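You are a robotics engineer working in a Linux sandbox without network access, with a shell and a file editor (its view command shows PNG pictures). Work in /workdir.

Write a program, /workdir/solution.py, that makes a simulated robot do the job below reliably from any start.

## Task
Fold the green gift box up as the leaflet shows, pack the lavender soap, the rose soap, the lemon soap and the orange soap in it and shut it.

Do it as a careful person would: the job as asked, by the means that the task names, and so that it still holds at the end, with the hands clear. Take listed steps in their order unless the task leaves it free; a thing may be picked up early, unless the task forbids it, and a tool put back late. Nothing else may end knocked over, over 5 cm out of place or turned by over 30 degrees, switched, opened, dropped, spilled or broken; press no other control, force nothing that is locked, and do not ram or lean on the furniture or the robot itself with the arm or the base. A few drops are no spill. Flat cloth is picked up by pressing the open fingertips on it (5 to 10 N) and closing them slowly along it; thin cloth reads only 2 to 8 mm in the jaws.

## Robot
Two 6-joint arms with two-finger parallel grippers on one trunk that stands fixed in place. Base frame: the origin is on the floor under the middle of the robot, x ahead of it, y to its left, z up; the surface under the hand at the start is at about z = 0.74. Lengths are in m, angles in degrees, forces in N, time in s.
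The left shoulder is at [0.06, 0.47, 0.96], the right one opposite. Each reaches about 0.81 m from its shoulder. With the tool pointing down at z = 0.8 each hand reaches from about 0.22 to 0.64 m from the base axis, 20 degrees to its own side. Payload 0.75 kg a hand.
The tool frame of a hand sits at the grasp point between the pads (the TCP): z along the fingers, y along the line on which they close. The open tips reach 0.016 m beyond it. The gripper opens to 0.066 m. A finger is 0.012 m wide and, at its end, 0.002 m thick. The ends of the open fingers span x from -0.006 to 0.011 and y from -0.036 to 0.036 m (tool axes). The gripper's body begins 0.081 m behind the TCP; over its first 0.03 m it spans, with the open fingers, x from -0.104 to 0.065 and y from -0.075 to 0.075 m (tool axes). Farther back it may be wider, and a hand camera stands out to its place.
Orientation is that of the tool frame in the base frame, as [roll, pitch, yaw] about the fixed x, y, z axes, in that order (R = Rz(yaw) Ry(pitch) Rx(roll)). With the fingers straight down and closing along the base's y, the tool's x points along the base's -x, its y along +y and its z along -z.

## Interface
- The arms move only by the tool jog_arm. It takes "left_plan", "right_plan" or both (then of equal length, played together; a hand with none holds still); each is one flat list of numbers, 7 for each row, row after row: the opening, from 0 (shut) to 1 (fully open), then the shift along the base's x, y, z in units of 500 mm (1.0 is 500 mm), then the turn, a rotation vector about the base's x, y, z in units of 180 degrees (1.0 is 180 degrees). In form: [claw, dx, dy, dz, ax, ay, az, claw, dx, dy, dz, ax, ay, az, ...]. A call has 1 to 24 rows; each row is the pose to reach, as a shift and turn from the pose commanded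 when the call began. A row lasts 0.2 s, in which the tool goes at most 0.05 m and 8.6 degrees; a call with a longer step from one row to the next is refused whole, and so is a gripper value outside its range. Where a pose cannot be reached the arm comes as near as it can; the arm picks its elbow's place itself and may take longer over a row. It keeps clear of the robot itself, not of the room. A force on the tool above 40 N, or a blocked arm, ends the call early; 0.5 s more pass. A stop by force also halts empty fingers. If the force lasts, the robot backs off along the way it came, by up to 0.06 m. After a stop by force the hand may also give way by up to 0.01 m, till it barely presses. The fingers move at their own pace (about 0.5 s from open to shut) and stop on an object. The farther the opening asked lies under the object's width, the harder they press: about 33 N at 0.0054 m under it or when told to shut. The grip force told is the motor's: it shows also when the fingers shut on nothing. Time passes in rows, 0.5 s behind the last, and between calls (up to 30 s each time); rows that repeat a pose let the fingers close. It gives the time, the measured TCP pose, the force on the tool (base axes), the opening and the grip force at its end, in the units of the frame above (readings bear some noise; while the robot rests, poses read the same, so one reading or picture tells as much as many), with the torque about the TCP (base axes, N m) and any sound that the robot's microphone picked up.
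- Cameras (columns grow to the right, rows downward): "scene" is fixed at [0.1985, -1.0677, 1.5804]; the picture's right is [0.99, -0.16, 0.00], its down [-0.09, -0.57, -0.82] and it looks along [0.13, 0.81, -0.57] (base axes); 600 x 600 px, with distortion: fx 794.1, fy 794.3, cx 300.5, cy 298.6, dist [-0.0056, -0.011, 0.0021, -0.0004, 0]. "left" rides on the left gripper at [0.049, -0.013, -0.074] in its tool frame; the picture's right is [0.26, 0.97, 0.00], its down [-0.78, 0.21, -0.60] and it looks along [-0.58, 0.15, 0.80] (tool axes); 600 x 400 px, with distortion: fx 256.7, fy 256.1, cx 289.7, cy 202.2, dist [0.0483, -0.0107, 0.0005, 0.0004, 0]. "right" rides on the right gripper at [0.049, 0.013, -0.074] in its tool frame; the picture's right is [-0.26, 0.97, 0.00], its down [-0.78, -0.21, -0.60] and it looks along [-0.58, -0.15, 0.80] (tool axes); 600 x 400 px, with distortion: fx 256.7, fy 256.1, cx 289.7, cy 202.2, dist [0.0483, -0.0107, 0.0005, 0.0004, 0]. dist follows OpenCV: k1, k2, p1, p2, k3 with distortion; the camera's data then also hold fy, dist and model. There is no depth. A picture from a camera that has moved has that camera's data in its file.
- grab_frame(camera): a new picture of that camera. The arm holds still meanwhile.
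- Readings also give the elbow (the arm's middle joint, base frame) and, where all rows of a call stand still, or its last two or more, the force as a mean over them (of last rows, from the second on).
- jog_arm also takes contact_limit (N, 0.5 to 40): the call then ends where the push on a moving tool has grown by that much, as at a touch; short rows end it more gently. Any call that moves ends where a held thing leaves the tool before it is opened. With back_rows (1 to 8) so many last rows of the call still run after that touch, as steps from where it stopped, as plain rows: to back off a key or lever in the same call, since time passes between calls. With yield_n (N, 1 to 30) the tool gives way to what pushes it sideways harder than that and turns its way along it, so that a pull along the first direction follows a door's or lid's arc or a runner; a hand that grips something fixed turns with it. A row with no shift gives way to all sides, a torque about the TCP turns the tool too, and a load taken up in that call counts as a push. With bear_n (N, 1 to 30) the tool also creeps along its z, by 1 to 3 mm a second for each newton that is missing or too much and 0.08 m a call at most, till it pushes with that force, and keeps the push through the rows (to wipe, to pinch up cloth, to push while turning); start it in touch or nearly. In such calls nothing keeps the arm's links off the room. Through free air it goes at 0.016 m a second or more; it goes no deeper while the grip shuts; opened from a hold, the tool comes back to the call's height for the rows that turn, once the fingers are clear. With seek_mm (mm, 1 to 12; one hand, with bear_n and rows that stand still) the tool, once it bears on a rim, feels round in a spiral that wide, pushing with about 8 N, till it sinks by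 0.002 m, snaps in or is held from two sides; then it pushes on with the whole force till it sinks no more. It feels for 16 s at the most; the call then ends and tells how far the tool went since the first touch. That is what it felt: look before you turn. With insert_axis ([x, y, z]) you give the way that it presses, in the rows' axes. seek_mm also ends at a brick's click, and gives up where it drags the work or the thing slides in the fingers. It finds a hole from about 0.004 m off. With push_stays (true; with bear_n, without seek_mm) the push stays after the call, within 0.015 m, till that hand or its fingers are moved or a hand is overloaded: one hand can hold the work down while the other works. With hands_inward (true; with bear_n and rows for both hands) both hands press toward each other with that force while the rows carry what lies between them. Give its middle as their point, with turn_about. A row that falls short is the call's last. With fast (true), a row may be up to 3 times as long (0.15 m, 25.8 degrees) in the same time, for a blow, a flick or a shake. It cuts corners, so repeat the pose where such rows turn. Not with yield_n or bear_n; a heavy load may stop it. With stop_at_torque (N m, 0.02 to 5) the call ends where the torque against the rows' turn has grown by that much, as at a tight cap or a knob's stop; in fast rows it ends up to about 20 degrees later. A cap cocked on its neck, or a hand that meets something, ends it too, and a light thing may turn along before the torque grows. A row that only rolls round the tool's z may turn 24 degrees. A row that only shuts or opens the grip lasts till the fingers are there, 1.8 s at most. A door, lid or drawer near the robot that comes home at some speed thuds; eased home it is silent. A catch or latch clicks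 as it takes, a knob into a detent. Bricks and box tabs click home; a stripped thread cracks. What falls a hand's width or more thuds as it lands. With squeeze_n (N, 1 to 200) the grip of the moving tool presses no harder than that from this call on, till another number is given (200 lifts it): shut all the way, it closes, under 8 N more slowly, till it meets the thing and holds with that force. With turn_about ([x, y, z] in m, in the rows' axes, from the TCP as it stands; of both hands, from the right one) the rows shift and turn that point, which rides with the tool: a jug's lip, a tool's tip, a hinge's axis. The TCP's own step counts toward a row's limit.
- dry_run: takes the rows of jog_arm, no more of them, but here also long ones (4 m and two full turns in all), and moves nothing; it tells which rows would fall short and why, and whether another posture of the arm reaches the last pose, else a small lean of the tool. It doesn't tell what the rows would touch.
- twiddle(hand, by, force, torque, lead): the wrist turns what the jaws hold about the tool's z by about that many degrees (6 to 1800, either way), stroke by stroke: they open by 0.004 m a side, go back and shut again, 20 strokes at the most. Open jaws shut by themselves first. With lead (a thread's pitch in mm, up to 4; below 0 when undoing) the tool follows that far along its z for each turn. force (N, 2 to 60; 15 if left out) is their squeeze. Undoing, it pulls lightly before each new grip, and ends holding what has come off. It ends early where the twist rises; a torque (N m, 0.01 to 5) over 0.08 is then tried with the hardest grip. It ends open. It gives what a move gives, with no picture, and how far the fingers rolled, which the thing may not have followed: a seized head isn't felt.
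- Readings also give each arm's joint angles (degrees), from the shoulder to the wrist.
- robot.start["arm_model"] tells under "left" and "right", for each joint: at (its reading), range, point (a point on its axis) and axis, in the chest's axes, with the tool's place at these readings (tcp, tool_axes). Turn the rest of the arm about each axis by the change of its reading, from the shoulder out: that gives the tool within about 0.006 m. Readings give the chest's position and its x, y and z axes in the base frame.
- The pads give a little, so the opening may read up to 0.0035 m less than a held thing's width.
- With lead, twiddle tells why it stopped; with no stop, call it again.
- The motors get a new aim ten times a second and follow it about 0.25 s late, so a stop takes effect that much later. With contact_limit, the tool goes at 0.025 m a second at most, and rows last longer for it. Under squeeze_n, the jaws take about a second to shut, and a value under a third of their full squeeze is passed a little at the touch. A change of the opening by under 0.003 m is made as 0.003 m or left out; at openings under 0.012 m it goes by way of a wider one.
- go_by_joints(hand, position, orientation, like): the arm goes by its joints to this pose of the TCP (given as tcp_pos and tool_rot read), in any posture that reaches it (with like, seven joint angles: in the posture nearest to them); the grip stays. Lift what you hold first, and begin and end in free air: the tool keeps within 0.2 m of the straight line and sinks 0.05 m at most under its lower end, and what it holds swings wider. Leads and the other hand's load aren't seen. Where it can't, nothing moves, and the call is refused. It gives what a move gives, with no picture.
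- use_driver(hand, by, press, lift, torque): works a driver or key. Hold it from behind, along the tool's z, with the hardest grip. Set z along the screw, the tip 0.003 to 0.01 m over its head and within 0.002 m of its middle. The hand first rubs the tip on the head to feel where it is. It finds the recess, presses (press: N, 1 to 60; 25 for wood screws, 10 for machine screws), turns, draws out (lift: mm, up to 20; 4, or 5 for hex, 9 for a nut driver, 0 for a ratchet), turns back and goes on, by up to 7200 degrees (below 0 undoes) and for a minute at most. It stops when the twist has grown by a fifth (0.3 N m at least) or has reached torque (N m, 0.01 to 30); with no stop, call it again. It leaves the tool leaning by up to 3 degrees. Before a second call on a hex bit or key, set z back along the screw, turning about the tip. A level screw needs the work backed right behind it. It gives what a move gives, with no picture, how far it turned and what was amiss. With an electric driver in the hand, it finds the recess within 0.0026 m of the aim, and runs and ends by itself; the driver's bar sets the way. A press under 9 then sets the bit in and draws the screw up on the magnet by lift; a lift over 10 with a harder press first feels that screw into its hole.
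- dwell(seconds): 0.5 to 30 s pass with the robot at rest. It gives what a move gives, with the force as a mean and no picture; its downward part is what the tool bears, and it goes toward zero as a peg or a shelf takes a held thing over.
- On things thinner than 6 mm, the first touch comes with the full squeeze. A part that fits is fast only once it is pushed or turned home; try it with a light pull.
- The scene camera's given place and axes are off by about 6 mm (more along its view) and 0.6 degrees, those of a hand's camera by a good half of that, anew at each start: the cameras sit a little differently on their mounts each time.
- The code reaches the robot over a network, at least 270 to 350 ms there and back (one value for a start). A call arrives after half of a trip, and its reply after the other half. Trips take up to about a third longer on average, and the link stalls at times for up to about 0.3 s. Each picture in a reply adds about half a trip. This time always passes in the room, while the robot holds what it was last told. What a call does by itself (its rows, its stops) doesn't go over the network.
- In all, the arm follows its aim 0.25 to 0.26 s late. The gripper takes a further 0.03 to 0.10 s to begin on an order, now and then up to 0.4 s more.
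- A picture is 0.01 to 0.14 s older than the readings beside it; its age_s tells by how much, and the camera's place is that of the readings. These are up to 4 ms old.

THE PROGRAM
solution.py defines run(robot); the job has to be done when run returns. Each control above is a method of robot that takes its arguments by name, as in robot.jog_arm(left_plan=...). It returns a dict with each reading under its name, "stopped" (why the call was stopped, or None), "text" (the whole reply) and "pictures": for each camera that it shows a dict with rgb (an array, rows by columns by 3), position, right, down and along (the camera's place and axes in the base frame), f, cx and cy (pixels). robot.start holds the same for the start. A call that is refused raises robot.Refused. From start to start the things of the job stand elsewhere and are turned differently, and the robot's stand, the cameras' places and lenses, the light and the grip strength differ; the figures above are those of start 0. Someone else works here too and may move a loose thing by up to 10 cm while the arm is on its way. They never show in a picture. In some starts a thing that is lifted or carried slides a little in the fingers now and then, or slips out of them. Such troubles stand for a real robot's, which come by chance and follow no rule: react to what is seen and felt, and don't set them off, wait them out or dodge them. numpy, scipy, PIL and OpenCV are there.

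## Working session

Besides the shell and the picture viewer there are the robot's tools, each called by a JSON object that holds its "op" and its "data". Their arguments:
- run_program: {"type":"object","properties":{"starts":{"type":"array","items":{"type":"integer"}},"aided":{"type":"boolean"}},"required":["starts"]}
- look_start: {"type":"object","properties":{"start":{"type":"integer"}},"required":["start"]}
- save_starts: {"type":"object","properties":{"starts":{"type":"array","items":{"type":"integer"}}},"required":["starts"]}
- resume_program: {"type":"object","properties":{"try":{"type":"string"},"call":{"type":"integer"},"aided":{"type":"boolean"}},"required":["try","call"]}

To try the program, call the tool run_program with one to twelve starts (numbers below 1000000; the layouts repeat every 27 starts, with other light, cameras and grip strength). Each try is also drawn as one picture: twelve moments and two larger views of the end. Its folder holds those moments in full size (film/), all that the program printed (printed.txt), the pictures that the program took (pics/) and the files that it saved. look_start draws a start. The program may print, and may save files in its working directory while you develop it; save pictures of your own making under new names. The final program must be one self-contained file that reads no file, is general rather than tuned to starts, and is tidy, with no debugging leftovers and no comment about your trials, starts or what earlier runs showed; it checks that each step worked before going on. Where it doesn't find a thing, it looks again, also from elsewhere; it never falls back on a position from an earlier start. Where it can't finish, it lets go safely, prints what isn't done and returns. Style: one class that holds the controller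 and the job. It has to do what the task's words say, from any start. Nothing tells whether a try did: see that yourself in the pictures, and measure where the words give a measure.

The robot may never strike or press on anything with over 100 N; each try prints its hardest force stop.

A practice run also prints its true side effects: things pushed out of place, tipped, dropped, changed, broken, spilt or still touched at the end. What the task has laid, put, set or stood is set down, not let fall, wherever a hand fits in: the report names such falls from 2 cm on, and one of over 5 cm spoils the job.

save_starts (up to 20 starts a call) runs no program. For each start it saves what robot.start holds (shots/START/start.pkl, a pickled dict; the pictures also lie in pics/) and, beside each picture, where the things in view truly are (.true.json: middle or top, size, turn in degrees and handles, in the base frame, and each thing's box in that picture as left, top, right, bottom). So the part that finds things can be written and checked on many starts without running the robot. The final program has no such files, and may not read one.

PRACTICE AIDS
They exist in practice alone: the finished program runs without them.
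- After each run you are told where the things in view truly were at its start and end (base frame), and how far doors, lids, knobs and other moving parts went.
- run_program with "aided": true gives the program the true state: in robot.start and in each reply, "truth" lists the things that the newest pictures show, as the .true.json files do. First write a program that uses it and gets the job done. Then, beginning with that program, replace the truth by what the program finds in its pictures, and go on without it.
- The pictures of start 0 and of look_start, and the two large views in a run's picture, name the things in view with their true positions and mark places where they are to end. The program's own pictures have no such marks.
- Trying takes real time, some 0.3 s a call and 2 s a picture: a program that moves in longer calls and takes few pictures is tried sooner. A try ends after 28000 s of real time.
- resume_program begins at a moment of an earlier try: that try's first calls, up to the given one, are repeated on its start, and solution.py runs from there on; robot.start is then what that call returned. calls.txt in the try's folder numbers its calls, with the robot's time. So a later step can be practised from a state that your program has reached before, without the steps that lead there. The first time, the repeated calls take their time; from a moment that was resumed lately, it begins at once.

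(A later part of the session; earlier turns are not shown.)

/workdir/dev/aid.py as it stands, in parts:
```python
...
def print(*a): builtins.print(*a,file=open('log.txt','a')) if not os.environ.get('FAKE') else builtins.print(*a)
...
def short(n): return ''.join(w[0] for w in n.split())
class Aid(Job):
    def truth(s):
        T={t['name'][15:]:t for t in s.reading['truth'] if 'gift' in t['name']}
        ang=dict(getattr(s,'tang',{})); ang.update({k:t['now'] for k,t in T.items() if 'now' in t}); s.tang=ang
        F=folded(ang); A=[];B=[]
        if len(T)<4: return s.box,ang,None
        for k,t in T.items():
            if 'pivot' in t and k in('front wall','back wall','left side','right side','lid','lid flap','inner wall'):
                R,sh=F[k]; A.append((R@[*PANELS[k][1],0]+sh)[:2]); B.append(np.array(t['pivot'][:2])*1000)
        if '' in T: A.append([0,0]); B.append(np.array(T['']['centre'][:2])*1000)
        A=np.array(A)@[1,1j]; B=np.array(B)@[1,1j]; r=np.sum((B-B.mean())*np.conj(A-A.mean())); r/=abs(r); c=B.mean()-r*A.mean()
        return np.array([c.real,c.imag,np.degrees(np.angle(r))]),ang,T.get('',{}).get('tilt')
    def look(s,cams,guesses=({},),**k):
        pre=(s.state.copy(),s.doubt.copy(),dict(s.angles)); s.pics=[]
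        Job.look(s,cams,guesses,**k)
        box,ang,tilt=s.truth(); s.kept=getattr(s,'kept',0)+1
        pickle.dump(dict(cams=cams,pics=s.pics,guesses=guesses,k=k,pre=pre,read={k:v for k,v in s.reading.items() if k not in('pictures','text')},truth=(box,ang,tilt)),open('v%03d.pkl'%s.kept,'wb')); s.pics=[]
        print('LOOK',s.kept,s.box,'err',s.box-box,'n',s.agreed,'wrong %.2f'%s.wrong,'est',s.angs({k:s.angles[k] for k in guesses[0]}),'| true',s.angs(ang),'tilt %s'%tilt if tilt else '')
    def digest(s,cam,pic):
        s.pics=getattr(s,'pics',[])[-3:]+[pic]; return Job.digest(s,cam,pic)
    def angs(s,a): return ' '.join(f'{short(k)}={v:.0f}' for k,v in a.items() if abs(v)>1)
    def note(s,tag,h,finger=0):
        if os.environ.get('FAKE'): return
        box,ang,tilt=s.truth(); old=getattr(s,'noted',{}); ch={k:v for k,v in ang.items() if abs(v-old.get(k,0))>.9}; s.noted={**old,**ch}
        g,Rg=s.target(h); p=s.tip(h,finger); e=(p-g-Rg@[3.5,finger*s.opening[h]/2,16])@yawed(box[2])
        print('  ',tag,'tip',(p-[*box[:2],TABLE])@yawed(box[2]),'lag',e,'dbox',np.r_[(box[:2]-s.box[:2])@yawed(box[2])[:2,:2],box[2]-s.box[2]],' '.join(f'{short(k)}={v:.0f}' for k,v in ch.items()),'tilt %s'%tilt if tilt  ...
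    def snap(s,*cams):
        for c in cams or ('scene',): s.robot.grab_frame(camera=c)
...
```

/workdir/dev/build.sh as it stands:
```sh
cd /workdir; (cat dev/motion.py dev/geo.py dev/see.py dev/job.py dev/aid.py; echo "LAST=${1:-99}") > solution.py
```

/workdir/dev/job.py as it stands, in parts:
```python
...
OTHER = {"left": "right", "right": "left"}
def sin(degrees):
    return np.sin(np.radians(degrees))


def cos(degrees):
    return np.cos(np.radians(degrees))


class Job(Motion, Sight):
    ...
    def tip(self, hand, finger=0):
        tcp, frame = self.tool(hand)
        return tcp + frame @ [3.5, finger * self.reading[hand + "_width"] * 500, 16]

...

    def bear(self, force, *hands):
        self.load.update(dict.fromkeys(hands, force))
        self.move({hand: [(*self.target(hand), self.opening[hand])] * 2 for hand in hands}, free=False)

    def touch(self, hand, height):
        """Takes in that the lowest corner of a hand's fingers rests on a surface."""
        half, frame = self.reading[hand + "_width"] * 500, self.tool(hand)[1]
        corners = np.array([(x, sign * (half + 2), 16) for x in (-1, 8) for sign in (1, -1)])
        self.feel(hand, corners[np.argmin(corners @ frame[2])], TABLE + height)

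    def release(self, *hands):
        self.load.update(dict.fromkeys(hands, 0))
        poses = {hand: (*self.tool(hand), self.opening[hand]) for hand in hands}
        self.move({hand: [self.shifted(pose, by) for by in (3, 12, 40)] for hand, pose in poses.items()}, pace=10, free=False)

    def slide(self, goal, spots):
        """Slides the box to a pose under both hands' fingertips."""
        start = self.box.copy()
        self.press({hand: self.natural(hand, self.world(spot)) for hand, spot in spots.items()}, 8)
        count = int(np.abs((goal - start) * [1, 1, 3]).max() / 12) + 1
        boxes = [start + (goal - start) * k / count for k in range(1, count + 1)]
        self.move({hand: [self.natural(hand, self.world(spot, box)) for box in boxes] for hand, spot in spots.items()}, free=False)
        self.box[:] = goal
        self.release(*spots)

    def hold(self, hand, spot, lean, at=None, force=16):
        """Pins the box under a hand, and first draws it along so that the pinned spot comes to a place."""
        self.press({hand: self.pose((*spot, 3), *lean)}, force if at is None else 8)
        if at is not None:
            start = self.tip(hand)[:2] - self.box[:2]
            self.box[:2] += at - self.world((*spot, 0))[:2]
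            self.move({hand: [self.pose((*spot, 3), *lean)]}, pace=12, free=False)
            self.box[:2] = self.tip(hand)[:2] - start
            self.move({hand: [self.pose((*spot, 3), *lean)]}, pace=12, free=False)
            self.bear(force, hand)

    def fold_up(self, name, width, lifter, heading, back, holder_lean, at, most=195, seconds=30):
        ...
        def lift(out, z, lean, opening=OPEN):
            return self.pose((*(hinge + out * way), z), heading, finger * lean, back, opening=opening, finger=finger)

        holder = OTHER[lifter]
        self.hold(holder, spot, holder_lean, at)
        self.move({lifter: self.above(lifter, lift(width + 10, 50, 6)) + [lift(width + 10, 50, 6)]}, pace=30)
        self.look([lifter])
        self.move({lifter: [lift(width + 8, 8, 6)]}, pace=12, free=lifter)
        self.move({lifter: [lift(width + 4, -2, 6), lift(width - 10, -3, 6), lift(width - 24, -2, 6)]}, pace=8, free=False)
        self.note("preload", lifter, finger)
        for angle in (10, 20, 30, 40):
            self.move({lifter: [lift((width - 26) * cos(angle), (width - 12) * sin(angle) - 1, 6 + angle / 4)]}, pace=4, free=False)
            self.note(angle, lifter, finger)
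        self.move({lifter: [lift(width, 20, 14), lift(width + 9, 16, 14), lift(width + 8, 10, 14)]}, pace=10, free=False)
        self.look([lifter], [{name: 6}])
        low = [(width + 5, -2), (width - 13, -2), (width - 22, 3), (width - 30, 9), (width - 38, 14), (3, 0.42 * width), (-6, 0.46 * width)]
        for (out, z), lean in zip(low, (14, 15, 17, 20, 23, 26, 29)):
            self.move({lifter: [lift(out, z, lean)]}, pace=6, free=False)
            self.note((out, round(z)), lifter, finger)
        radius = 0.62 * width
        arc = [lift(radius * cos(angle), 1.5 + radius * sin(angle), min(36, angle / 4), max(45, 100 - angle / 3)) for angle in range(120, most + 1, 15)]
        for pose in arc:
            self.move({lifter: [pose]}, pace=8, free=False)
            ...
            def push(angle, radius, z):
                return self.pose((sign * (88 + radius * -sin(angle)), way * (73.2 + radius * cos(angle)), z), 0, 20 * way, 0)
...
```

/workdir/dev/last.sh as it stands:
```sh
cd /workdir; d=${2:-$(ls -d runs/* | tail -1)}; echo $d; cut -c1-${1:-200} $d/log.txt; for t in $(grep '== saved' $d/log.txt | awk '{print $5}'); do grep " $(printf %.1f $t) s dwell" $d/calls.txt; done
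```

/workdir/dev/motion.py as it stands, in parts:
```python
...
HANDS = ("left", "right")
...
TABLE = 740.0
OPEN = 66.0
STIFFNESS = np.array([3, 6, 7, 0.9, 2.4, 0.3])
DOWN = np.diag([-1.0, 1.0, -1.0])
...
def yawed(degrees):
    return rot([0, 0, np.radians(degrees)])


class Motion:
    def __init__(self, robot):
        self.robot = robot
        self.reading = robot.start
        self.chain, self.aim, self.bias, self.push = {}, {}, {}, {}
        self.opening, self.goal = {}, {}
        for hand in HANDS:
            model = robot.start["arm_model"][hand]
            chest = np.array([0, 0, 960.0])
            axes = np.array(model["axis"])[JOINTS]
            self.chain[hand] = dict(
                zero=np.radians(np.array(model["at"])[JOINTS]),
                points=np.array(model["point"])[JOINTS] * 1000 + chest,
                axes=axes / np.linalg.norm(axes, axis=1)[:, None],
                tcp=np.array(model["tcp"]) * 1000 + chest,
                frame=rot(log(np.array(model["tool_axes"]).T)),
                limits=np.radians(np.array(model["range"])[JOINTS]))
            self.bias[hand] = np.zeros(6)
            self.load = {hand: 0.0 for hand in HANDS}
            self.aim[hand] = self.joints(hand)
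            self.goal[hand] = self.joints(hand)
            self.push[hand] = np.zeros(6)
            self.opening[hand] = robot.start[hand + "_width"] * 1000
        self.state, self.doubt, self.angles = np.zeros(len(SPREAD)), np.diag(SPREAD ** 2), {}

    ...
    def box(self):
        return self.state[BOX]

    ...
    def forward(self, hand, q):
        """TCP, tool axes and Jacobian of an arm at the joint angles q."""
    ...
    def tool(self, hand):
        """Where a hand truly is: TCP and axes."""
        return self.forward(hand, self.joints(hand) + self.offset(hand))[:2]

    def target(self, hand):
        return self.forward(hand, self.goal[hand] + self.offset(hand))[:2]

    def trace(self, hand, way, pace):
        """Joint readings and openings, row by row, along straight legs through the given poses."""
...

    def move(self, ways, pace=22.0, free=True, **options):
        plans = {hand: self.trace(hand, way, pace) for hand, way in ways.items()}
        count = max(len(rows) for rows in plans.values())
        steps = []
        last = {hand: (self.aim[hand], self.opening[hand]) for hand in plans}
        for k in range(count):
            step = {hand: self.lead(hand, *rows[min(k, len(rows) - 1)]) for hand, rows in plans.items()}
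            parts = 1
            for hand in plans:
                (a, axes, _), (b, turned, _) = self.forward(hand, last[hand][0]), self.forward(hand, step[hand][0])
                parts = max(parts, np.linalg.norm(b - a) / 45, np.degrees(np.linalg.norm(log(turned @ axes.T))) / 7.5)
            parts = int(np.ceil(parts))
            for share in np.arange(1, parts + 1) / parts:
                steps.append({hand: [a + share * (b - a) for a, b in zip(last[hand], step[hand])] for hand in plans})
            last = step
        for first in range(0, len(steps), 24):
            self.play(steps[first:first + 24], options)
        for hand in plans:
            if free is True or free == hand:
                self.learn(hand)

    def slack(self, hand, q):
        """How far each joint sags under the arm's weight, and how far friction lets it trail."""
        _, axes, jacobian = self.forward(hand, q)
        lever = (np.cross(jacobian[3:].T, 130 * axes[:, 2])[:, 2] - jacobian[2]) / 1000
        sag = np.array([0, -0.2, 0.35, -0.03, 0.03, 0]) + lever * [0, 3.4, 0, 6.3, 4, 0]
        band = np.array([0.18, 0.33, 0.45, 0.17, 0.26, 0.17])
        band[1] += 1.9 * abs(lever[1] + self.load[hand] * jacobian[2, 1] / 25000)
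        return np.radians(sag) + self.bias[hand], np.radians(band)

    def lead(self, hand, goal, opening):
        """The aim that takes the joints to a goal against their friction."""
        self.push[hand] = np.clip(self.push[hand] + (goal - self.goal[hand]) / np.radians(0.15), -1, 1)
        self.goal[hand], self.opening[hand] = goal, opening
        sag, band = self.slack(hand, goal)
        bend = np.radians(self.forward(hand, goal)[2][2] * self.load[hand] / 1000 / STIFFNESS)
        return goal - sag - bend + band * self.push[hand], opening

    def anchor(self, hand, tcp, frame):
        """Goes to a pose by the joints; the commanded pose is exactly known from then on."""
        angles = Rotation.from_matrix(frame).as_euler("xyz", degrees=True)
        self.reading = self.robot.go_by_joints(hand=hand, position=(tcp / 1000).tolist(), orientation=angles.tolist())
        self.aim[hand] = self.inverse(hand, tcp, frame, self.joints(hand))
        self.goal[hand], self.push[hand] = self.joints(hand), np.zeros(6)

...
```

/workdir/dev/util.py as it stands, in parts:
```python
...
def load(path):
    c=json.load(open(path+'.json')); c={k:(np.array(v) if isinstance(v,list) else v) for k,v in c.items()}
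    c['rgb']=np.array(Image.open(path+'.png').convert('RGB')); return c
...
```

View /workdir/start0/pics/000_scene.png

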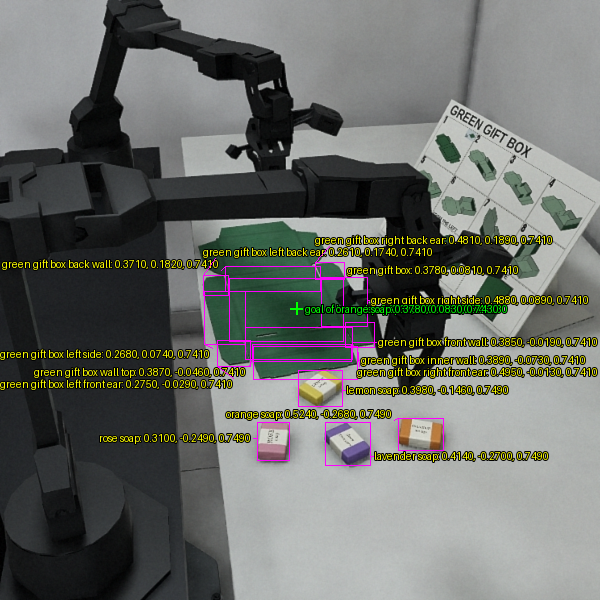

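```bash
cd /workdir; cat dev/check.py dev/fake.py dev/k2.py dev/cal.py; ls runs/027_start7 runs/027_start7/pics | head -60; sh dev/last.sh 170 runs/027_start7 | head -70
```

```text
from scipy.spatial import cKDTree
def _box(x,y,z,d=9):
    g=[np.linspace(a,b,max(2,int(abs(b-a)/d)+2)) for a,b in (x,y,z)]
    P=np.stack(np.meshgrid(*g,indexing='ij'),-1); m=np.ones(P.shape[:3],bool); m[1:-1,1:-1,1:-1]=False
    return P[m]
def _finger(t):
    return [(x,y,16-t) for x in np.linspace(max(-30,-1-.364*t),min(28,8+.176*t),3) for y in (.096*t,min(27,2+.477*t))]
_FING=np.array([p for t in range(0,88,4) for p in _finger(t)])
def _body(h):
    c=-13 if h=='left' else 13
    return np.vstack([_box((-35,20),(-75,75),(-100,-72)),_box((45,65),(c-14,c+14),(-97,-75)),_box((20,45),(c-8,c+8),(-110,-95)),_box((-115,-60),(-21,21),(-140,-90)),_box((-60,-35),(-15,15),(-130,-105)),_box((-32,28),(-30,30),(-235,-100),12)])
_BODY={h:_body(h) for h in HANDS}
def cloud(h,pose,q=None,s=None):
    p,R,w=pose
    f=np.vstack([(_FING+[0,w/2,0])*[1,k,1] for k in (1,-1)])@R.T+p
    b=_BODY[h]@R.T+p
    if q is not None:
        wr=p-200*R[:,2]; ax=s.forward(h,q)[2][3:,3]; ax=ax*np.sign(ax@(np.array([60,470 if h=='left' else -470,1100])-wr))
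        e1=np.cross(ax,[0,0,1]); e1/=np.linalg.norm(e1); e2=np.cross(ax,e1)
        b=np.vstack([b]+[wr+np.arange(-20,300,20)[:,None]*ax+30*(np.cos(a)*e1+np.sin(a)*e2) for a in np.arange(8)*np.pi/4])
    return f,b
def _fill(o):
    o=np.array(o,np.float32); lo,hi=o.min(0),o.max(0)
    g=[(u,v) for u in np.arange(lo[0],hi[0],7) for v in np.arange(lo[1],hi[1],7) if cv2.pointPolygonTest(o,(float(u),float(v)),False)>0]
    e=[a+(b-a)*k for a,b in zip(o,np.roll(o,1,0)) for k in np.arange(0,1,4/np.linalg.norm(b-a))]
    P=np.array(g+e); return np.c_[P,0*P[:,0]]
_PAN={n:_fill(p[3]) for n,p in PANELS.items()}
def boxcloud(s,angles,skip=()):
    return np.vstack([s.world(_PAN[n]@R.T+t) for n,(R,t) in folded(angles).items() if n not in skip])
def platform(P):
    d=np.maximum(np.c_[P[:,0]-175,0*P[:,0],np.maximum(P[:,2]-850,780-P[:,2])],0); return np.linalg.norm(d,axis=1).min()
def reach(h,pose): return 600-np.linalg.norm(pose[0]-200*pose[1][:,2]-[60,470 if h=='left' else -470,960])
def clear(s,poses,angles,qs=None):
    """clearances: hands, and for each hand reach, platform, body to card/table"""
    C={h:cloud(h,p,qs and qs[h],s) for h,p in poses.items()}; out={}
    if len(C)==2: out['hh']=cKDTree(np.vstack(C['left'])).query(np.vstack(C['right']))[0].min()
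    T=cKDTree(boxcloud(s,angles))
    for h,(f,b) in C.items():
        out[h[0]+'reach']=reach(h,poses[h]); out[h[0]+'plat']=platform(np.vstack([f,b])); out[h[0]+'body']=min(T.query(b)[0].min(),b[:,2].min()-TABLE)
        if qs: out[h[0]+'j5']=abs(np.degrees(qs[h][4]))
    return out
import os,sys,types; os.environ['FAKE']='1'
for f in ('motion','geo','see','check','job','aid'): exec(open(f'dev/{f}.py').read())
class Fake(Aid):
    def joints(s,h): return s.goal[h] if h in s.goal else Motion.joints(s,h)
    def learn(s,h): pass
    def wait(s,t): pass
    def snap(s,*a): pass
    def anchor(s,h,p,R): s.goal[h]=s.aim[h]=s.inverse(h,p,R,s.joints(h))
    def play(s,steps,o):
        for h in steps[0]: s.aim[h]=steps[-1][h][0]; s.reading[h+'_width']=steps[-1][h][1]/1000
    def look(s,h,g=({},),**k): s.angles.update(g[0]); s.flush('look')
    def touch(s,*a): pass
    def flush(s,tag):
        if s.worst: print('  ',tag,{k:v for k,v in s.worst.items() if v[0]<(25 if k=='hh' else 15)})
        s.worst={}
    def move(s,ways,pace=22,free=True,**o):
        rows={h:s.trace(h,w,pace) for h,w in ways.items()}; n=max(map(len,rows.values()))
        fr=sys._getframe(1)
        for k in sorted(set(range(0,n,2))|{n-1}):
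            st={h:rows[h][min(k,len(rows[h])-1)] if h in rows else (s.goal[h],s.opening[h]) for h in HANDS}
            for key,v in clear(s,{h:(*s.forward(h,q)[:2],w) for h,(q,w) in st.items()},s.angles,{h:q for h,(q,w) in st.items()}).items():
                if v<s.worst.get(key,[999])[0]: s.worst[key]=(round(v),fr.f_lineno)
        Motion.move(s,ways,pace,free,**o)
AFTER={'far':{'right side':83},'near':{'left side':83},'ears':{f'{a} {b} ear':83 for a in HANDS for b in('front','back')},'front':{'front wall':90,'wall top':90,'inner wall':90},'wings':{'left lid wing':83,'right lid wing':83},'flap':{'lid flap':83},'back':{'back wall':50,'lid':20}}
s=Fake(types.SimpleNamespace(start=pickle.load(open('shots/7/start.pkl','rb')))); s.box[:]=np.array([328,10,-23.]); s.angles={}; s.worst={}
first=sys.argv[1] if len(sys.argv)>1 else None; real=clear
for f in s.stages():
    if first==f.__name__: first=None
    clear=real if first is None else (lambda *a:{})
    if first is None: print('==',f.__name__)
    f(); s.flush('end'); s.angles.update(AFTER.get(f.__name__,{}))
import pickle,types,sys,glob,json
from scipy.optimize import least_squares
for f in ('motion','geo','see'): exec(open(f'dev/{f}.py').read())
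np.set_printoptions(precision=2,suppress=True,linewidth=200)
s=Motion(types.SimpleNamespace(start=pickle.load(open('shots/7/start.pkl','rb'))))
D=pickle.load(open(sorted(glob.glob('runs/*/k.pkl'))[-1],'rb')); S=[]
for d in D:
    if d['stop']: continue
    h=d['h']; q=d['q']; _,R,J=s.forward(h,q); s.load[h]=14; sag,band=s.slack(h,q)
    Jt=(J[:3]+np.cross(J[3:].T,R@[3.5,0,16]).T)/1000
    dq=np.degrees(q-d['q0']); S.append((Jt,np.degrees(q-sag-d['aim']),np.sign(dq)*(abs(dq)>.2),np.degrees(band),np.array(d['F']),np.array(d['T']),J))
def res(x,out=False):
    k=np.r_[3,x[:2],1.0,x[2:4]]; r=[];Fs=[]
    for Jt,dl,sg,band,F,T,J in S:
        w=1/(np.array([.06,.15,.1,.06,.06,.06])+(sg==0)*band); y=(dl+sg*band*x[4:10])*w; A=Jt.T/k[:,None]*w[:,None]
        f=np.linalg.lstsq(A,y,rcond=None)[0]; r.append(y-A@f); Fs.append(f)
    return (np.array(r),np.array(Fs)) if out else np.ravel(r)
x=least_squares(res,[6,7,2.4,.3]+[1]*6,loss='soft_l1').x; print(len(S),x); r,Fs=res(x,True); print(r.std(0))
for i in range(0,len(S),9): print(Fs[i],S[i][4],S[i][1])
def stages(s):
    def cal():
        for hand in HANDS:
            s.anchor(hand, s.forward(hand, s.joints(hand))[0] + [0, 20 * (hand == "left"), 20], DOWN)
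        s.rest(*HANDS); s.look(HANDS); s.look(HANDS)
        rng=np.random.default_rng(0); D=[]
        for h,p,hd,sd,bk in (('right',(490,-90,740),0,-15,10),('right',(545,-280,740),0,0,0),('right',(380,-150,740),60,15,0),('left',(470,-40,740),-50,0,25)):
            P=lambda r:s.place(np.array(p,float),hd+r[0],sd+r[1],bk+r[2])
            s.press({h:P([0,0,0])},14); s.doubt[3:15,3:15]+=np.eye(12)*.04; s.touch(h,0)
            for k in range(36):
                if k%3==0: d=np.r_[rng.uniform(-10,10,2),rng.uniform(-3,1)]
                t,R,w=P(rng.uniform(-5,5,3)); q0=s.joints(h)
                s.move({h:[(t+d,R,w)]},free=False)
                D.append(dict(h=h,q0=q0,q=s.joints(h),aim=s.aim[h],F=s.reading[h+'_wrist_force'],T=s.reading[h+'_ft_torque'],tip=s.tip(h),stop=s.reading['stopped']))
            s.release(h); s.rest(h); pickle.dump(D,open('k.pkl','wb'))
    return [cal]
Aid.stages=stages
runs/027_start7:
calls.txt
film
film.png
log.txt
pics
printed.txt
solution.py
st_131.7.pkl
st_222.4.pkl
st_47.2.pkl
v001.pkl
v002.pkl
v003.pkl
v004.pkl
v005.pkl
v006.pkl
v007.pkl
v008.pkl
v009.pkl
v010.pkl

runs/027_start7/pics:
000_left.json
000_left.png
000_right.json
000_right.png
000_scene.json
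000_scene.png
004_left.json
004_left.png
006_right.json
006_right.png
015_left.json
015_left.png
016_right.json
016_right.png
025_left.json
025_left.png
026_right.json
026_right.png
035_left.json
035_left.png
036_right.json
036_right.png
037_scene.json
037_scene.png
045_left.json
045_left.png
055_left.json
055_left.png
076_left.json
076_left.png
079_scene.json
079_scene.png
090_right.json
090_right.png
099_right.json
099_right.png
119_right.json
runs/027_start7
== begin
LOOK 1 [328.  12. -23.] err [-0.  2.  0.] n 533 wrong 0.10 est  | true  
LOOK 2 [338.  27.  -4.] err [-0.  3.  0.] n 519 wrong 0.09 est  | true  
LOOK 3 [345.  28.   2.] err [0. 3. 1.] n 491 wrong 0.10 est  | true  
LOOK 4 [349.  28.   5.] err [1. 3. 0.] n 476 wrong 0.10 est  | true  
== saved 1 t 47.2
== far
LOOK 5 [350.  25.   6.] err [ 1. -2.  1.] n 231 wrong 0.07 est  | true  
   preload tip [133.   0.   6.] lag [16.  6.  6.] dbox [-6.  4.  1.] rs=4 
   10 tip [132.  -0.  13.] lag [16.  7.  6.] dbox [-7.  5.  1.] rs=13 
   20 tip [117.  -5.  14.] lag [2. 1. 1.] dbox [-7.  5.  1.] rs=0 
   30 tip [113.  -6.  18.] lag [ 0.  1. -1.] dbox [-7.  5.  1.]  
   40 tip [110.  -7.  24.] lag [-0. -0. -1.] dbox [-7.  5.  1.]  
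LOOK 6 [343.  27.   7.] err [-0. -1.  1.] n 228 wrong 0.10 est  | true  
   (53.5, -2) tip [142.  -1.   3.] lag [ 2. -1.  3.] dbox [ 0.  1. -1.]  
   (35.5, -2) tip [131.  -1.   5.] lag [10. -0.  5.] dbox [ 0.  2. -0.] rs=3 
   (26.5, 3) tip [131.  -0.  10.] lag [14.  4.  5.] dbox [-4.  4.  1.] rs=9 
   (18.5, 9) tip [131.  -0.  15.] lag [18.  6.  5.] dbox [-8.  5.  1.] rs=14 
   (10.5, 14) tip [108.  -8.  22.] lag [ 2. -1.  6.] dbox [-9.  5.  1.] rs=1 
   (3, 20) tip [100. -10.  30.] lag [ 2. -3.  8.] dbox [-9.  5.  1.]  
   (-6, 22) tip [90. -7. 25.] lag [ 0. -0.  1.] dbox [-9.  5.  1.]  
   arc tip [79. -7. 31.] lag [-1.  0.  1.] dbox [-9.  5.  1.]  
   arc tip [73. -6. 25.] lag [-1.  1.  1.] dbox [-9.  5.  1.]  
   arc tip [69. -6. 19.] lag [-0.  1.  1.] dbox [-9.  5.  1.]  
   arc tip [69. -7. 12.] lag [ 3. -1.  1.] dbox [-9.  5.  1.]  
   arc tip [68. -7.  6.] lag [ 2. -1.  3.] dbox [-9.  5.  1.]  
   arc tip [68. -8.  6.] lag [ 2. -3. 10.] dbox [-8.  4.  1.]  
LOOK 7 [336.  29.   8.] err [ 1. -1.  1.] n 255 wrong 0.10 est  | true  
== saved 2 t 131.7
== near
LOOK 8 [402.  17.  13.] err [1. 2. 1.] n 246 wrong 0.04 est  | true  
   preload tip [-133.    2.    1.] lag [-14.   6.   2.] dbox [ 8.  2. -1.]  
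   10 tip [-133.    3.    3.] lag [-11.   3.  -4.] dbox [14.  1.  0.] ls=2 
   20 tip [-133.    4.    6.] lag [-11.   3.  -7.] dbox [15.  0.  0.] ls=6 
   30 tip [-132.    3.   12.] lag [-11.   3.  -7.] dbox [15.  0.  0.] ls=11 
   40 tip [-131.    3.   15.] lag [-12.   1.  -9.] dbox [16.  0.  1.] ls=15 
LOOK 9 [419.  23.  15.] err [1. 2. 1.] n 253 wrong 0.03 est  | true  
   (53.5, -2) tip [-140.    1.    2.] lag [-2.  1.  2.] dbox [-2. -2. -1.] ls=0 
   (35.5, -2) tip [-133.    3.    2.] lag [-12.   4.   2.] dbox [-1. -1. -1.]  
   (26.5, 3) tip [-133.    4.    3.] lag [-12.   5.  -2.] dbox [ 8. -0. -1.] ls=1 
   (18.5, 9) tip [-133.    4.    3.] lag [-12.   3.  -7.] dbox [16. -2. -0.]  
   (10.5, 14) tip [-134.    4.    6.] lag [-14.   3. -10.] dbox [23. -1. -0.] ls=4 
   (3, 20) tip [-123.    2.   19.] lag [-3.  0. -3.] dbox [30. -1. -0.] ls=0 
   (-6, 22) tip [-113.    1.   23.] lag [-2.  0. -1.] dbox [30. -1. -0.]  
   arc tip [-100.    3.   30.] lag [1. 1. 1.] dbox [30. -2.  0.]  
   arc tip [-95.   1.  24.] lag [-0. -1. -1.] dbox [30. -2.  0.]  
   arc tip [-91.   2.  17.] lag [-1. -0. -1.] dbox [30. -2.  0.]  
   arc tip [-88.   3.  11.] lag [-1.  1. -0.] dbox [29. -2. -0.]  
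   arc tip [-86.   2.   4.] lag [-0.  0.  1.] dbox [29. -2. -0.]  
   arc tip [-86.   3.   5.] lag [ 3.  3. 10.] dbox [31. -1. -1.]  
LOOK 10 [427.  29.  13.] err [-22.  -1.  -1.] n 127 wrong 0.06 est ls=59 | true rs=1 
== saved 3 t 222.4
== ears
File "solution.py", line 636, in run
    try: f()
         ~^^
  File "solution.py", line 590, in ears
    self.fold_ears("front")
    ~~~~~~~~~~~~~~^^^^^^^^^
  File "solution.py", line 557, in fold_ears
    self.move({hand: self.above(hand, push(-45, 45, 80))}, pace=30, free=hand)
    ~~~~~~~~~^^^^^^^^^^^^^^^^^^^^^^^^^^^^^^^^^^^^^^^^^^^^^^^^^^^^^^^^^^^^^^^^^
  File "solution.py", line 117, in move
    plans = {hand: self.trace(hand, way, pace) for hand, way in ways.items()}
                   ~~~~~~~~~~^^^^^^^^^^^^^^^^^
  File "solution.py", line 111, in trace
    raise RuntimeError(f"the {hand} hand does not reach {to.round()}")
RuntimeError: the right hand does not reach [544. -66. 850.]
```

```bash
cd /workdir; python3 - <<'E'
import re
s=open('dev/motion.py').read()
s=s.replace("STIFFNESS = np.array([3, 6, 7, 0.9, 2.4, 0.3])","STIFFNESS = np.array([3, 2.8, 6.5, 1.0, 0.9, 0.2])")
s=s.replace("self.opening, self.goal = {}, {}","self.opening, self.goal, self.force, self.strain = {}, {}, {}, {}")
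s=s.replace("""            self.load = {hand: 0.0 for hand in HANDS}
""","""            self.force[hand], self.strain[hand] = np.zeros(3), np.zeros(6)
""")
s=s.replace('''    def move(self, ways, pace=22.0, free=True, **options):
        plans = {hand: self.trace(hand, way, pace) for hand, way in ways.items()}
        count = max(len(rows) for rows in plans.values())
        steps = []
        last = {hand: (self.aim[hand], self.opening[hand]) for hand in plans}
        for k in range(count):
            step = {hand: self.lead(hand, *rows[min(k, len(rows) - 1)]) for hand, rows in plans.items()}
''','''    def move(self, ways, pace=22.0, free=True, forces={}, **options):
        """Takes the hands through poses, while what their fingertips push with changes to the given forces."""
        plans = {hand: [(self.goal[hand], self.opening[hand])] for hand in forces}
        plans.update({hand: self.trace(hand, way, pace) for hand, way in ways.items()})
        change = {hand: forces.get(hand, self.force[hand]) - self.force[hand] for hand in plans}
        count = max(max(len(plans[hand]), int(np.linalg.norm(change[hand]) / 4) + 1) for hand in plans)
        steps = []
        last = {hand: (self.aim[hand], self.opening[hand]) for hand in plans}
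        for k in range(count):
            step = {hand: self.lead(hand, *rows[min(k, len(rows) - 1)], self.force[hand] + change[hand] / count)
                    for hand, rows in plans.items()}
''')
a=s.index("    def slack(self"); b=s.index("    def anchor(self")
s=s[:a]+'''    def lead(self, hand, goal, opening, force):
        """The aim that takes the soft joints to a goal against the arm's weight, their friction and a force."""
        _, axes, jacobian = self.forward(hand, goal)
        lever = (np.cross(jacobian[3:].T, 130 * axes[:, 2])[:, 2] - jacobian[2]) / 1000
        torque = (jacobian[:3].T + np.cross(jacobian[3:].T, 16 * axes[:, 2])) @ force / 1000
        sag = np.array([0, -0.2, 0.35, -0.03, 0.03, 0]) + lever * [0, 3.4, 0, 6.3, 4, 0]
        band = np.array([0.18, 0.33 + 1.9 * abs(lever[1] - torque[1] / 25), 0.45, 0.17, 0.26, 0.17])
        band *= 1 + 0.02 * np.linalg.norm(force)
        strain = torque / STIFFNESS
        step = np.degrees(goal - self.goal[hand]) + strain - self.strain[hand]
        self.push[hand] = np.clip(self.push[hand] + step / 0.15, -1, 1)
        self.goal[hand], self.opening[hand], self.force[hand], self.strain[hand] = goal, opening, force, strain
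        return goal - self.bias[hand] + np.radians(strain - sag + band * self.push[hand]), opening

'''+s[b:]
s=s.replace('''            if free is True or free == hand:
''','''            if (free is True or free == hand) and not self.force[hand].any():
''')
open('dev/motion.py','w').write(s)

s=open('dev/job.py').read()
a=s.index("    def bear(self"); b=s.index("    def touch(self")
s=s[:a]+'''    def bear(self, force, *hands):
        self.move({}, forces={hand: np.array([0, 0, -force]) for hand in hands}, free=False)

'''+s[b:]
s=s.replace('''        self.load.update(dict.fromkeys(hands, 0))
        poses = {hand: (*self.tool(hand), self.opening[hand]) for hand in hands}
''','''        poses = {hand: (*self.tool(hand), self.opening[hand]) for hand in hands}
        self.move({hand: [pose] for hand, pose in poses.items()}, forces=dict.fromkeys(hands, np.zeros(3)), free=False)
''')
s=s.replace('''        self.box[:] = goal
        self.release(*spots)''','''        self.note("slid", "left")
        self.box[:] = goal
        self.release(*spots)''').replace('''        count = int(np.abs((goal - start) * [1, 1, 3])''','''        self.note("pressed", "left")
        count = int(np.abs((goal - start) * [1, 1, 3])''')
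s=s.replace("at=None, force=16","at=None, force=20")
a=s.index('        self.move({lifter: [lift(width + 4, -2, 6)'); b=s.index('        self.look([lifter], [{name: 6}])')
s=s[:a]+'''        out, down = yawed(self.box[2]) @ [*way, 0], np.array([0, 0, -1.0])
        self.move({lifter: [lift(width + 4, 0, 6), lift(width, 0, 6)]}, pace=4, free=False, forces={lifter: 2 * down})
        self.note("at edge", lifter, finger)
        self.move({}, free=False, forces={lifter: 2 * down - 13 * out, holder: 20 * down + 8 * out})
        self.note("preload", lifter, finger)
        for angle in (10, 20, 30):
            self.move({lifter: [lift(width * cos(angle), width * sin(angle), 6 + angle / 4)]}, pace=4, free=False, forces={lifter: -13 * out - 2 * down})
            self.note(angle, lifter, finger)
        self.move({lifter: [lift(width + 9, 16, 14), lift(width + 8, 10, 14)]}, pace=10, free=False, forces={lifter: 0 * down, holder: 20 * down})
'''+s[b:]
open('dev/job.py','w').write(s)

s=open('dev/aid.py').read()
a=s.index("        g,Rg=s.target(h)"); b=s.index("    def snap")
s=s[:a]+'''        o=[]
        for hh,ff in [(h,finger)]+[(OTHER[h],0)]*bool(s.force[OTHER[h]].any()):
            g,Rg=s.target(hh); p=s.tip(hh,ff); e=(p-g-Rg@[3.5,ff*s.opening[hh]/2,16])@yawed(box[2])
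            o+=[hh[0].upper(),vec((p-[*box[:2],TABLE])@yawed(box[2])),'lag',vec(e),'F',vec(-np.array(s.reading[hh+'_wrist_force'])@yawed(box[2]))]
        print('  ',tag,*o,'dbox',vec(np.r_[(box[:2]-s.box[:2])@yawed(box[2])[:2,:2],box[2]-s.box[2]]),' '.join(f'{short(k)}={v:.0f}' for k,v in ch.items()),'tilt %s'%tilt if tilt else '',*[l for l in s.reading['text'].split('\\n') if 'sound' in l.lower() or 'click' in l.lower()])
'''+s[b:]
s=s.replace("class Aid(Job):","def vec(v): return ','.join('%d'%round(x) for x in v)\nclass Aid(Job):")
s=s.replace("s.box,'err',s.box-box","vec(s.box),'err',vec(s.box-box)")
open('dev/aid.py','w').write(s)
E
sh dev/build.sh 3; python3 dev/fake.py far 2>&1 | tail
```

```text
    f(); s.flush('end'); s.angles.update(AFTER.get(f.__name__,{}))
    ~^^
  File "<string>", line 174, in begin
  File "<string>", line 86, in slide
  File "<string>", line 62, in press
  File "<string>", line 70, in bear
  File "/workdir/dev/fake.py", line 17, in move
    rows={h:s.trace(h,w,pace) for h,w in ways.items()}; n=max(map(len,rows.values()))
                                                          ~~~^^^^^^^^^^^^^^^^^^^^^^^^
ValueError: max() iterable argument is empty
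```

{"op": "run_program", "data": {"starts": [7], "aided": true}}

```text
start 7: the program ran to its end; ended at 215 s after 96 calls; force stops 0; side effects: none; picture: runs/029_start7/film.png
truly, at the start (base frame, m): green gift box middle [0.328, 0.01, 0.741], turned -23.0 degrees; lavender soap middle [0.302, -0.336, 0.749], turned -40.0 degrees; green gift box inside top [0.329, 0.012, 0.743], turned -23.0 degrees; rose soap middle [0.541, -0.19, 0.749], turned -144.0 degrees; lemon soap middle [0.372, -0.245, 0.749], turned -47.0 degrees; orange soap middle [0.435, -0.343, 0.749], turned -50.0 degrees; green gift box left side middle [0.227, 0.054, 0.741], turned to 0.0 degrees (shut 90.0, open 0.0); green gift box front wall middle [0.288, -0.082, 0.741], turned to -0.0 degrees (shut 90.0, open 0.0); green gift box wall top middle [0.278, -0.108, 0.741], turned to -0.0 degrees (shut 90.0, open 0.0); green gift box back wall middle [0.368, 0.103, 0.741], turned to -0.0 degrees (shut 90.0, open 0.0); green gift box inner wall middle [0.267, -0.132, 0.741], turned to 0.0 degrees (shut 90.0, open 0.0); green gift box right side middle [0.43, -0.034, 0.741], turned to 0.0 degrees (shut 90.0, open 0.0); green gift box left back ear middle [0.267, 0.146, 0.741], turned to 0.0 degrees (shut 90.0, open 0.0); green gift box right front ear middle [0.389, -0.128, 0.741], turned to -0.0 degrees (shut 90.0, open 0.0); green gift box right back ear middle [0.47, 0.058, 0.741], turned to 0.0 degrees (shut 90.0, open 0.0); green gift box lid middle [0.406, 0.19, 0.741], turned to 0.0 degrees (shut 90.0, open 0.0)
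truly, at the end (base frame, m): green gift box middle [0.408, 0.022, 0.742], turned 6.0 degrees; lavender soap middle [0.302, -0.336, 0.749], turned -40.0 degrees; green gift box inside top [0.408, 0.024, 0.743], turned 6.0 degrees; rose soap middle [0.541, -0.19, 0.749], turned -144.0 degrees; lemon soap middle [0.372, -0.245, 0.749], turned -47.0 degrees; orange soap middle [0.435, -0.343, 0.749], turned -50.0 degrees; green gift box left lid wing middle [0.288, 0.211, 0.742], turned to 0.1 degrees (shut 90.0, open 0.0); green gift box left back ear middle [0.297, 0.105, 0.767], turned to -42.9 degrees (shut 90.0, open 0.0); green gift box lid middle [0.389, 0.218, 0.741], turned to -0.0 degrees (shut 90.0, open 0.0); green gift box lid flap middle [0.38, 0.308, 0.742], turned to 0.0 degrees (shut 90.0, open 0.0); green gift box back wall middle [0.398, 0.123, 0.742], turned to 0.0 degrees (shut 90.0, open 0.0); green gift box left front ear middle [0.314, -0.082, 0.767], turned to -42.9 degrees (shut 90.0, open 0.0); green gift box inner wall middle [0.423, -0.132, 0.742], turned to 0.1 degrees (shut 90.0, open 0.0); green gift box right back ear middle [0.487, 0.131, 0.765], turned to -1.2 degrees (shut 90.0, open 0.0); green gift box wall top middle [0.421, -0.105, 0.742], turned to -0.1 degrees (shut 90.0, open 0.0); green gift box left side middle [0.324, 0.014, 0.766], turned to 95.6 degrees (shut 90.0, open 0.0)
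truly, parts that move: green gift box left side turns from 90 (shut) to 0 (open) degrees: 0 at the start, 0 to 159.7 on the way, 95.6 at the end; green gift box front wall turns from 90 (shut) to 0 (open) degrees: -0 at the start, -0 to 0.1 on the way, 0 at the end; green gift box wall top turns from 90 (shut) to 0 (open) degrees: -0 at the start, -0.1 to -0 on the way, -0.1 at the end; green gift box back wall turns from 90 (shut) to 0 (open) degrees: -0 at the start, -0 to 0.1 on the way, 0 at the end; green gift box inner wall turns from 90 (shut) to 0 (open) degrees: 0 at the start, 0 to 0.1 on the way, 0.1 at the end; green gift box right side turns from 90 (shut) to 0 (open) degrees: 0 at the start, 0 to 140.2 on the way, 83.3 at the end; green gift box left back ear turns from 90 (shut) to 0 (open) degrees: 0 at the start, -75.1 to 0 on the way, -42.9 at the end; green gift box right front ear turns from 90 (shut) to 0 (open) degrees: -0 at the start, -12 to -0 on the way, -1.1 at the end
```

```bash
cd /workdir; sh dev/last.sh 170
```

```text
runs/029_start7
== begin
LOOK 1 328,12,-23 err 0,2,0 n 530 wrong 0.10 est  | true  
   pressed L -4,173,4 lag -1,2,-1 F -5,2,-19 R 0,-147,4 lag 0,1,2 F -2,-2,-17 dbox 1,-2,-1  
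   slid L -19,172,5 lag 4,1,1 F -9,3,-5 R 23,-144,3 lag -7,1,-1 F 11,7,-18 dbox 22,15,21  
LOOK 2 351,31,-1 err 0,3,0 n 496 wrong 0.10 est  | true  
   pressed L -2,175,4 lag 0,1,1 F 0,1,-14 R -1,-148,4 lag -2,-1,0 F 1,2,-14 dbox 0,-3,-1  
   slid L -6,172,4 lag 4,3,1 F -8,2,-6 R 4,-147,4 lag -6,3,0 F 13,6,-18 dbox 4,-1,6  
LOOK 3 355,33,5 err 0,3,0 n 566 wrong 0.10 est  | true  
== saved 1 t 37.4
== far
LOOK 4 356,29,5 err 1,-2,1 n 233 wrong 0.07 est  | true  
   at edge L 139,2,3 lag 3,1,2 F -10,7,3 R -17,1,5 lag -1,-1,0 F -2,-1,-28 dbox -1,2,-1  
   preload L 133,-1,4 lag -4,0,2 F -16,4,-8 R -17,3,6 lag -1,0,1 F 12,5,-19 dbox -1,2,0  
   10 L 132,0,15 lag -5,1,5 F -10,-2,5 R -15,1,5 lag -1,-1,0 F 13,5,-19 dbox -3,2,0 rs=15 
   20 L 110,-11,24 lag -24,-10,6 F 10,-10,-1 R -15,2,6 lag 0,-1,1 F 9,3,-18 dbox -1,1,0 rs=5 
   30 L 101,-9,19 lag -29,-9,-7 F 10,-10,-2 R -15,2,6 lag 0,-1,1 F 8,2,-17 dbox -1,1,0  
LOOK 5 355,30,6 err -1,-1,1 n 234 wrong 0.08 est rs=5 | true rs=4 
   (53.5, -2) L 140,1,3 lag 0,-1,3 F -10,8,0 R -15,1,6 lag 1,-1,1 F -1,-2,-30 dbox 1,0,-1  
   (35.5, -2) L 131,2,7 lag 10,0,8 F -18,13,4 R -15,1,5 lag 1,-2,0 F -1,-1,-31 dbox 1,0,-1 rs=8 
   (26.5, 3) L 129,1,15 lag 16,1,10 F -17,9,4 R -15,1,5 lag 0,-1,0 F 0,-1,-32 dbox 0,1,0 rs=19 
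   (18.5, 9) L 125,2,24 lag 19,3,14 F -8,0,2 R -15,1,5 lag -1,-1,0 F 0,0,-32 dbox -1,1,0 rs=31 
   (10.5, 14) L 116,3,28 lag 18,4,13 F -2,-4,-1 R -15,1,5 lag -1,-1,0 F -1,-2,-31 dbox -1,1,0 rs=46 
   (3, 20) L 103,3,32 lag 13,4,10 F 6,-10,-1 R -15,1,5 lag -1,-1,0 F -1,-2,-30 dbox -1,1,0 rs=60 
   (-6, 22) L 96,3,28 lag 15,5,4 F -5,-2,-2 R -15,1,5 lag -1,-1,0 F -1,0,-31 dbox -1,1,0 rs=67 
   arc L 83,4,31 lag 11,5,2 F -15,10,5 R -15,1,5 lag -1,-1,0 F -1,-2,-31 dbox -1,1,0 rs=96 
   arc L 74,2,29 lag 8,3,5 F 6,-9,-5 R -15,2,5 lag -1,0,0 F -2,-2,-31 dbox -1,1,0 rs=114 
   arc L 68,1,25 lag 7,2,6 F 8,-10,-7 R -15,2,5 lag -1,0,0 F -2,-1,-30 dbox -1,1,0 rs=132 
   arc L 67,-2,22 lag 9,-1,11 F -6,-1,-9 R -16,1,5 lag -1,-1,0 F -1,-1,-30 dbox -1,1,0 rs=135 rfe=-1 rbe=-1 
   arc L 67,-2,22 lag 10,0,18 F 1,-9,-17 R -16,1,5 lag -1,-1,0 F -2,-1,-30 dbox -1,1,0 rs=138 rfe=-6 rbe=-6 
   arc L 69,-4,17 lag 11,-2,22 F 6,-11,-18 R -16,1,5 lag -1,-1,0 F -1,-1,-30 dbox -1,1,0 rs=140 rfe=-12 rbe=-12 
LOOK 6 354,30,6 err 0,-1,0 n 92 wrong 0.15 est rs=80 | true rs=84 rfe=-1 rbe=-1 
== saved 2 t 122.3
== near
LOOK 7 398,19,8 err 1,3,1 n 249 wrong 0.05 est  | true rs=83 rfe=-1 rbe=-1 
   at edge R -138,3,2 lag -4,1,1 F 10,11,-9 L 17,0,4 lag 0,-1,0 F -7,5,-32 dbox -1,-3,-1 rs=83 rfe=-1 rbe=-1 
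   preload R -133,2,3 lag 1,4,1 F 16,-1,5 L 16,-1,4 lag -1,2,0 F -17,7,-24 dbox -1,0,-1  
   10 R -132,2,14 lag 2,5,4 F 9,-7,5 L 16,0,4 lag 0,2,-1 F -17,6,-27 dbox 0,0,-1 ls=14 
   20 R -123,2,33 lag 8,7,15 F 7,-1,-2 L 16,0,4 lag -1,3,-1 F -11,1,-28 dbox 0,1,-1 ls=40 
   30 R -105,-1,44 lag 22,5,19 F -6,-8,3 L 16,0,4 lag -2,4,-1 F -10,1,-28 dbox -2,2,-2 ls=21 
LOOK 8 398,24,8 err 2,4,1 n 251 wrong 0.06 est ls=19 | true ls=21 rs=83 rfe=-1 rbe=-1 
   (53.5, -2) R -137,2,3 lag 1,1,3 F 6,13,-10 L 16,0,4 lag -2,3,0 F 7,-9,-23 dbox -2,-3,-1  
   (35.5, -2) R -125,5,2 lag -5,3,2 F 9,8,-8 L 16,0,4 lag -1,3,0 F 7,-9,-22 dbox -2,-4,-1  
   (26.5, 3) R -118,7,5 lag -6,5,0 F 5,1,3 L 17,0,5 lag 1,2,0 F 6,-7,-22 dbox -1,-4,-1 ls=32 
   (18.5, 9) R -111,7,10 lag -6,4,-1 F 0,-7,4 L 16,0,5 lag 1,2,0 F 4,-7,-21 dbox 0,-4,-1 ls=42 
   (10.5, 14) R -104,7,14 lag -7,4,-2 F -1,-9,6 L 17,0,5 lag 1,2,0 F 4,-6,-22 dbox 0,-5,-1 ls=50 
   (3, 20) R -99,8,18 lag -9,4,-4 F 0,-7,6 L 16,0,5 lag 2,1,0 F 3,-5,-20 dbox 1,-5,-1 ls=57 
   (-6, 22) R -96,8,19 lag -12,4,-5 F 3,-5,6 L 16,0,5 lag 5,2,0 F 2,-4,-19 dbox 4,-5,-1 ls=64 
   arc R -89,8,25 lag -12,5,-4 F 8,2,6 L 16,0,4 lag 6,2,0 F 1,-2,-18 dbox 5,-4,-1 ls=85 
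   arc R -77,11,27 lag -6,8,3 F 2,-1,-6 L 16,0,4 lag 6,2,0 F 2,-3,-19 dbox 6,-4,-1 ls=115 
   arc R -70,10,22 lag -4,7,4 F 2,-2,-6 L 16,0,4 lag 6,2,0 F 2,-3,-18 dbox 6,-4,-1 ls=134 
   arc R -68,11,20 lag -5,8,9 F 13,15,-18 L 16,0,4 lag 7,3,0 F 0,-3,-18 dbox 6,-4,-1 ls=140 lbe=-8 lfe=-8 
   arc R -67,11,19 lag -3,10,16 F 16,15,-22 L 16,0,4 lag 8,4,-1 F 1,-4,-19 dbox 7,-3,-2 ls=144 lbe=-20 lfe=-20 
   arc R -66,10,17 lag 0,10,22 F 15,18,-27 L 16,0,4 lag 9,4,-1 F 0,-4,-19 dbox 8,-2,-2 ls=148 lbe=-32 lfe=-32 
LOOK 9 410,26,7 err 2,3,1 n 176 wrong 0.07 est ls=80 | true ls=96 rs=83 lbe=-43 rfe=-1 rbe=-1 lfe=-43 
== saved 3 t 214.8
25 37.4 s dwell
59 122.3 s dwell
96 214.8 s dwell
```

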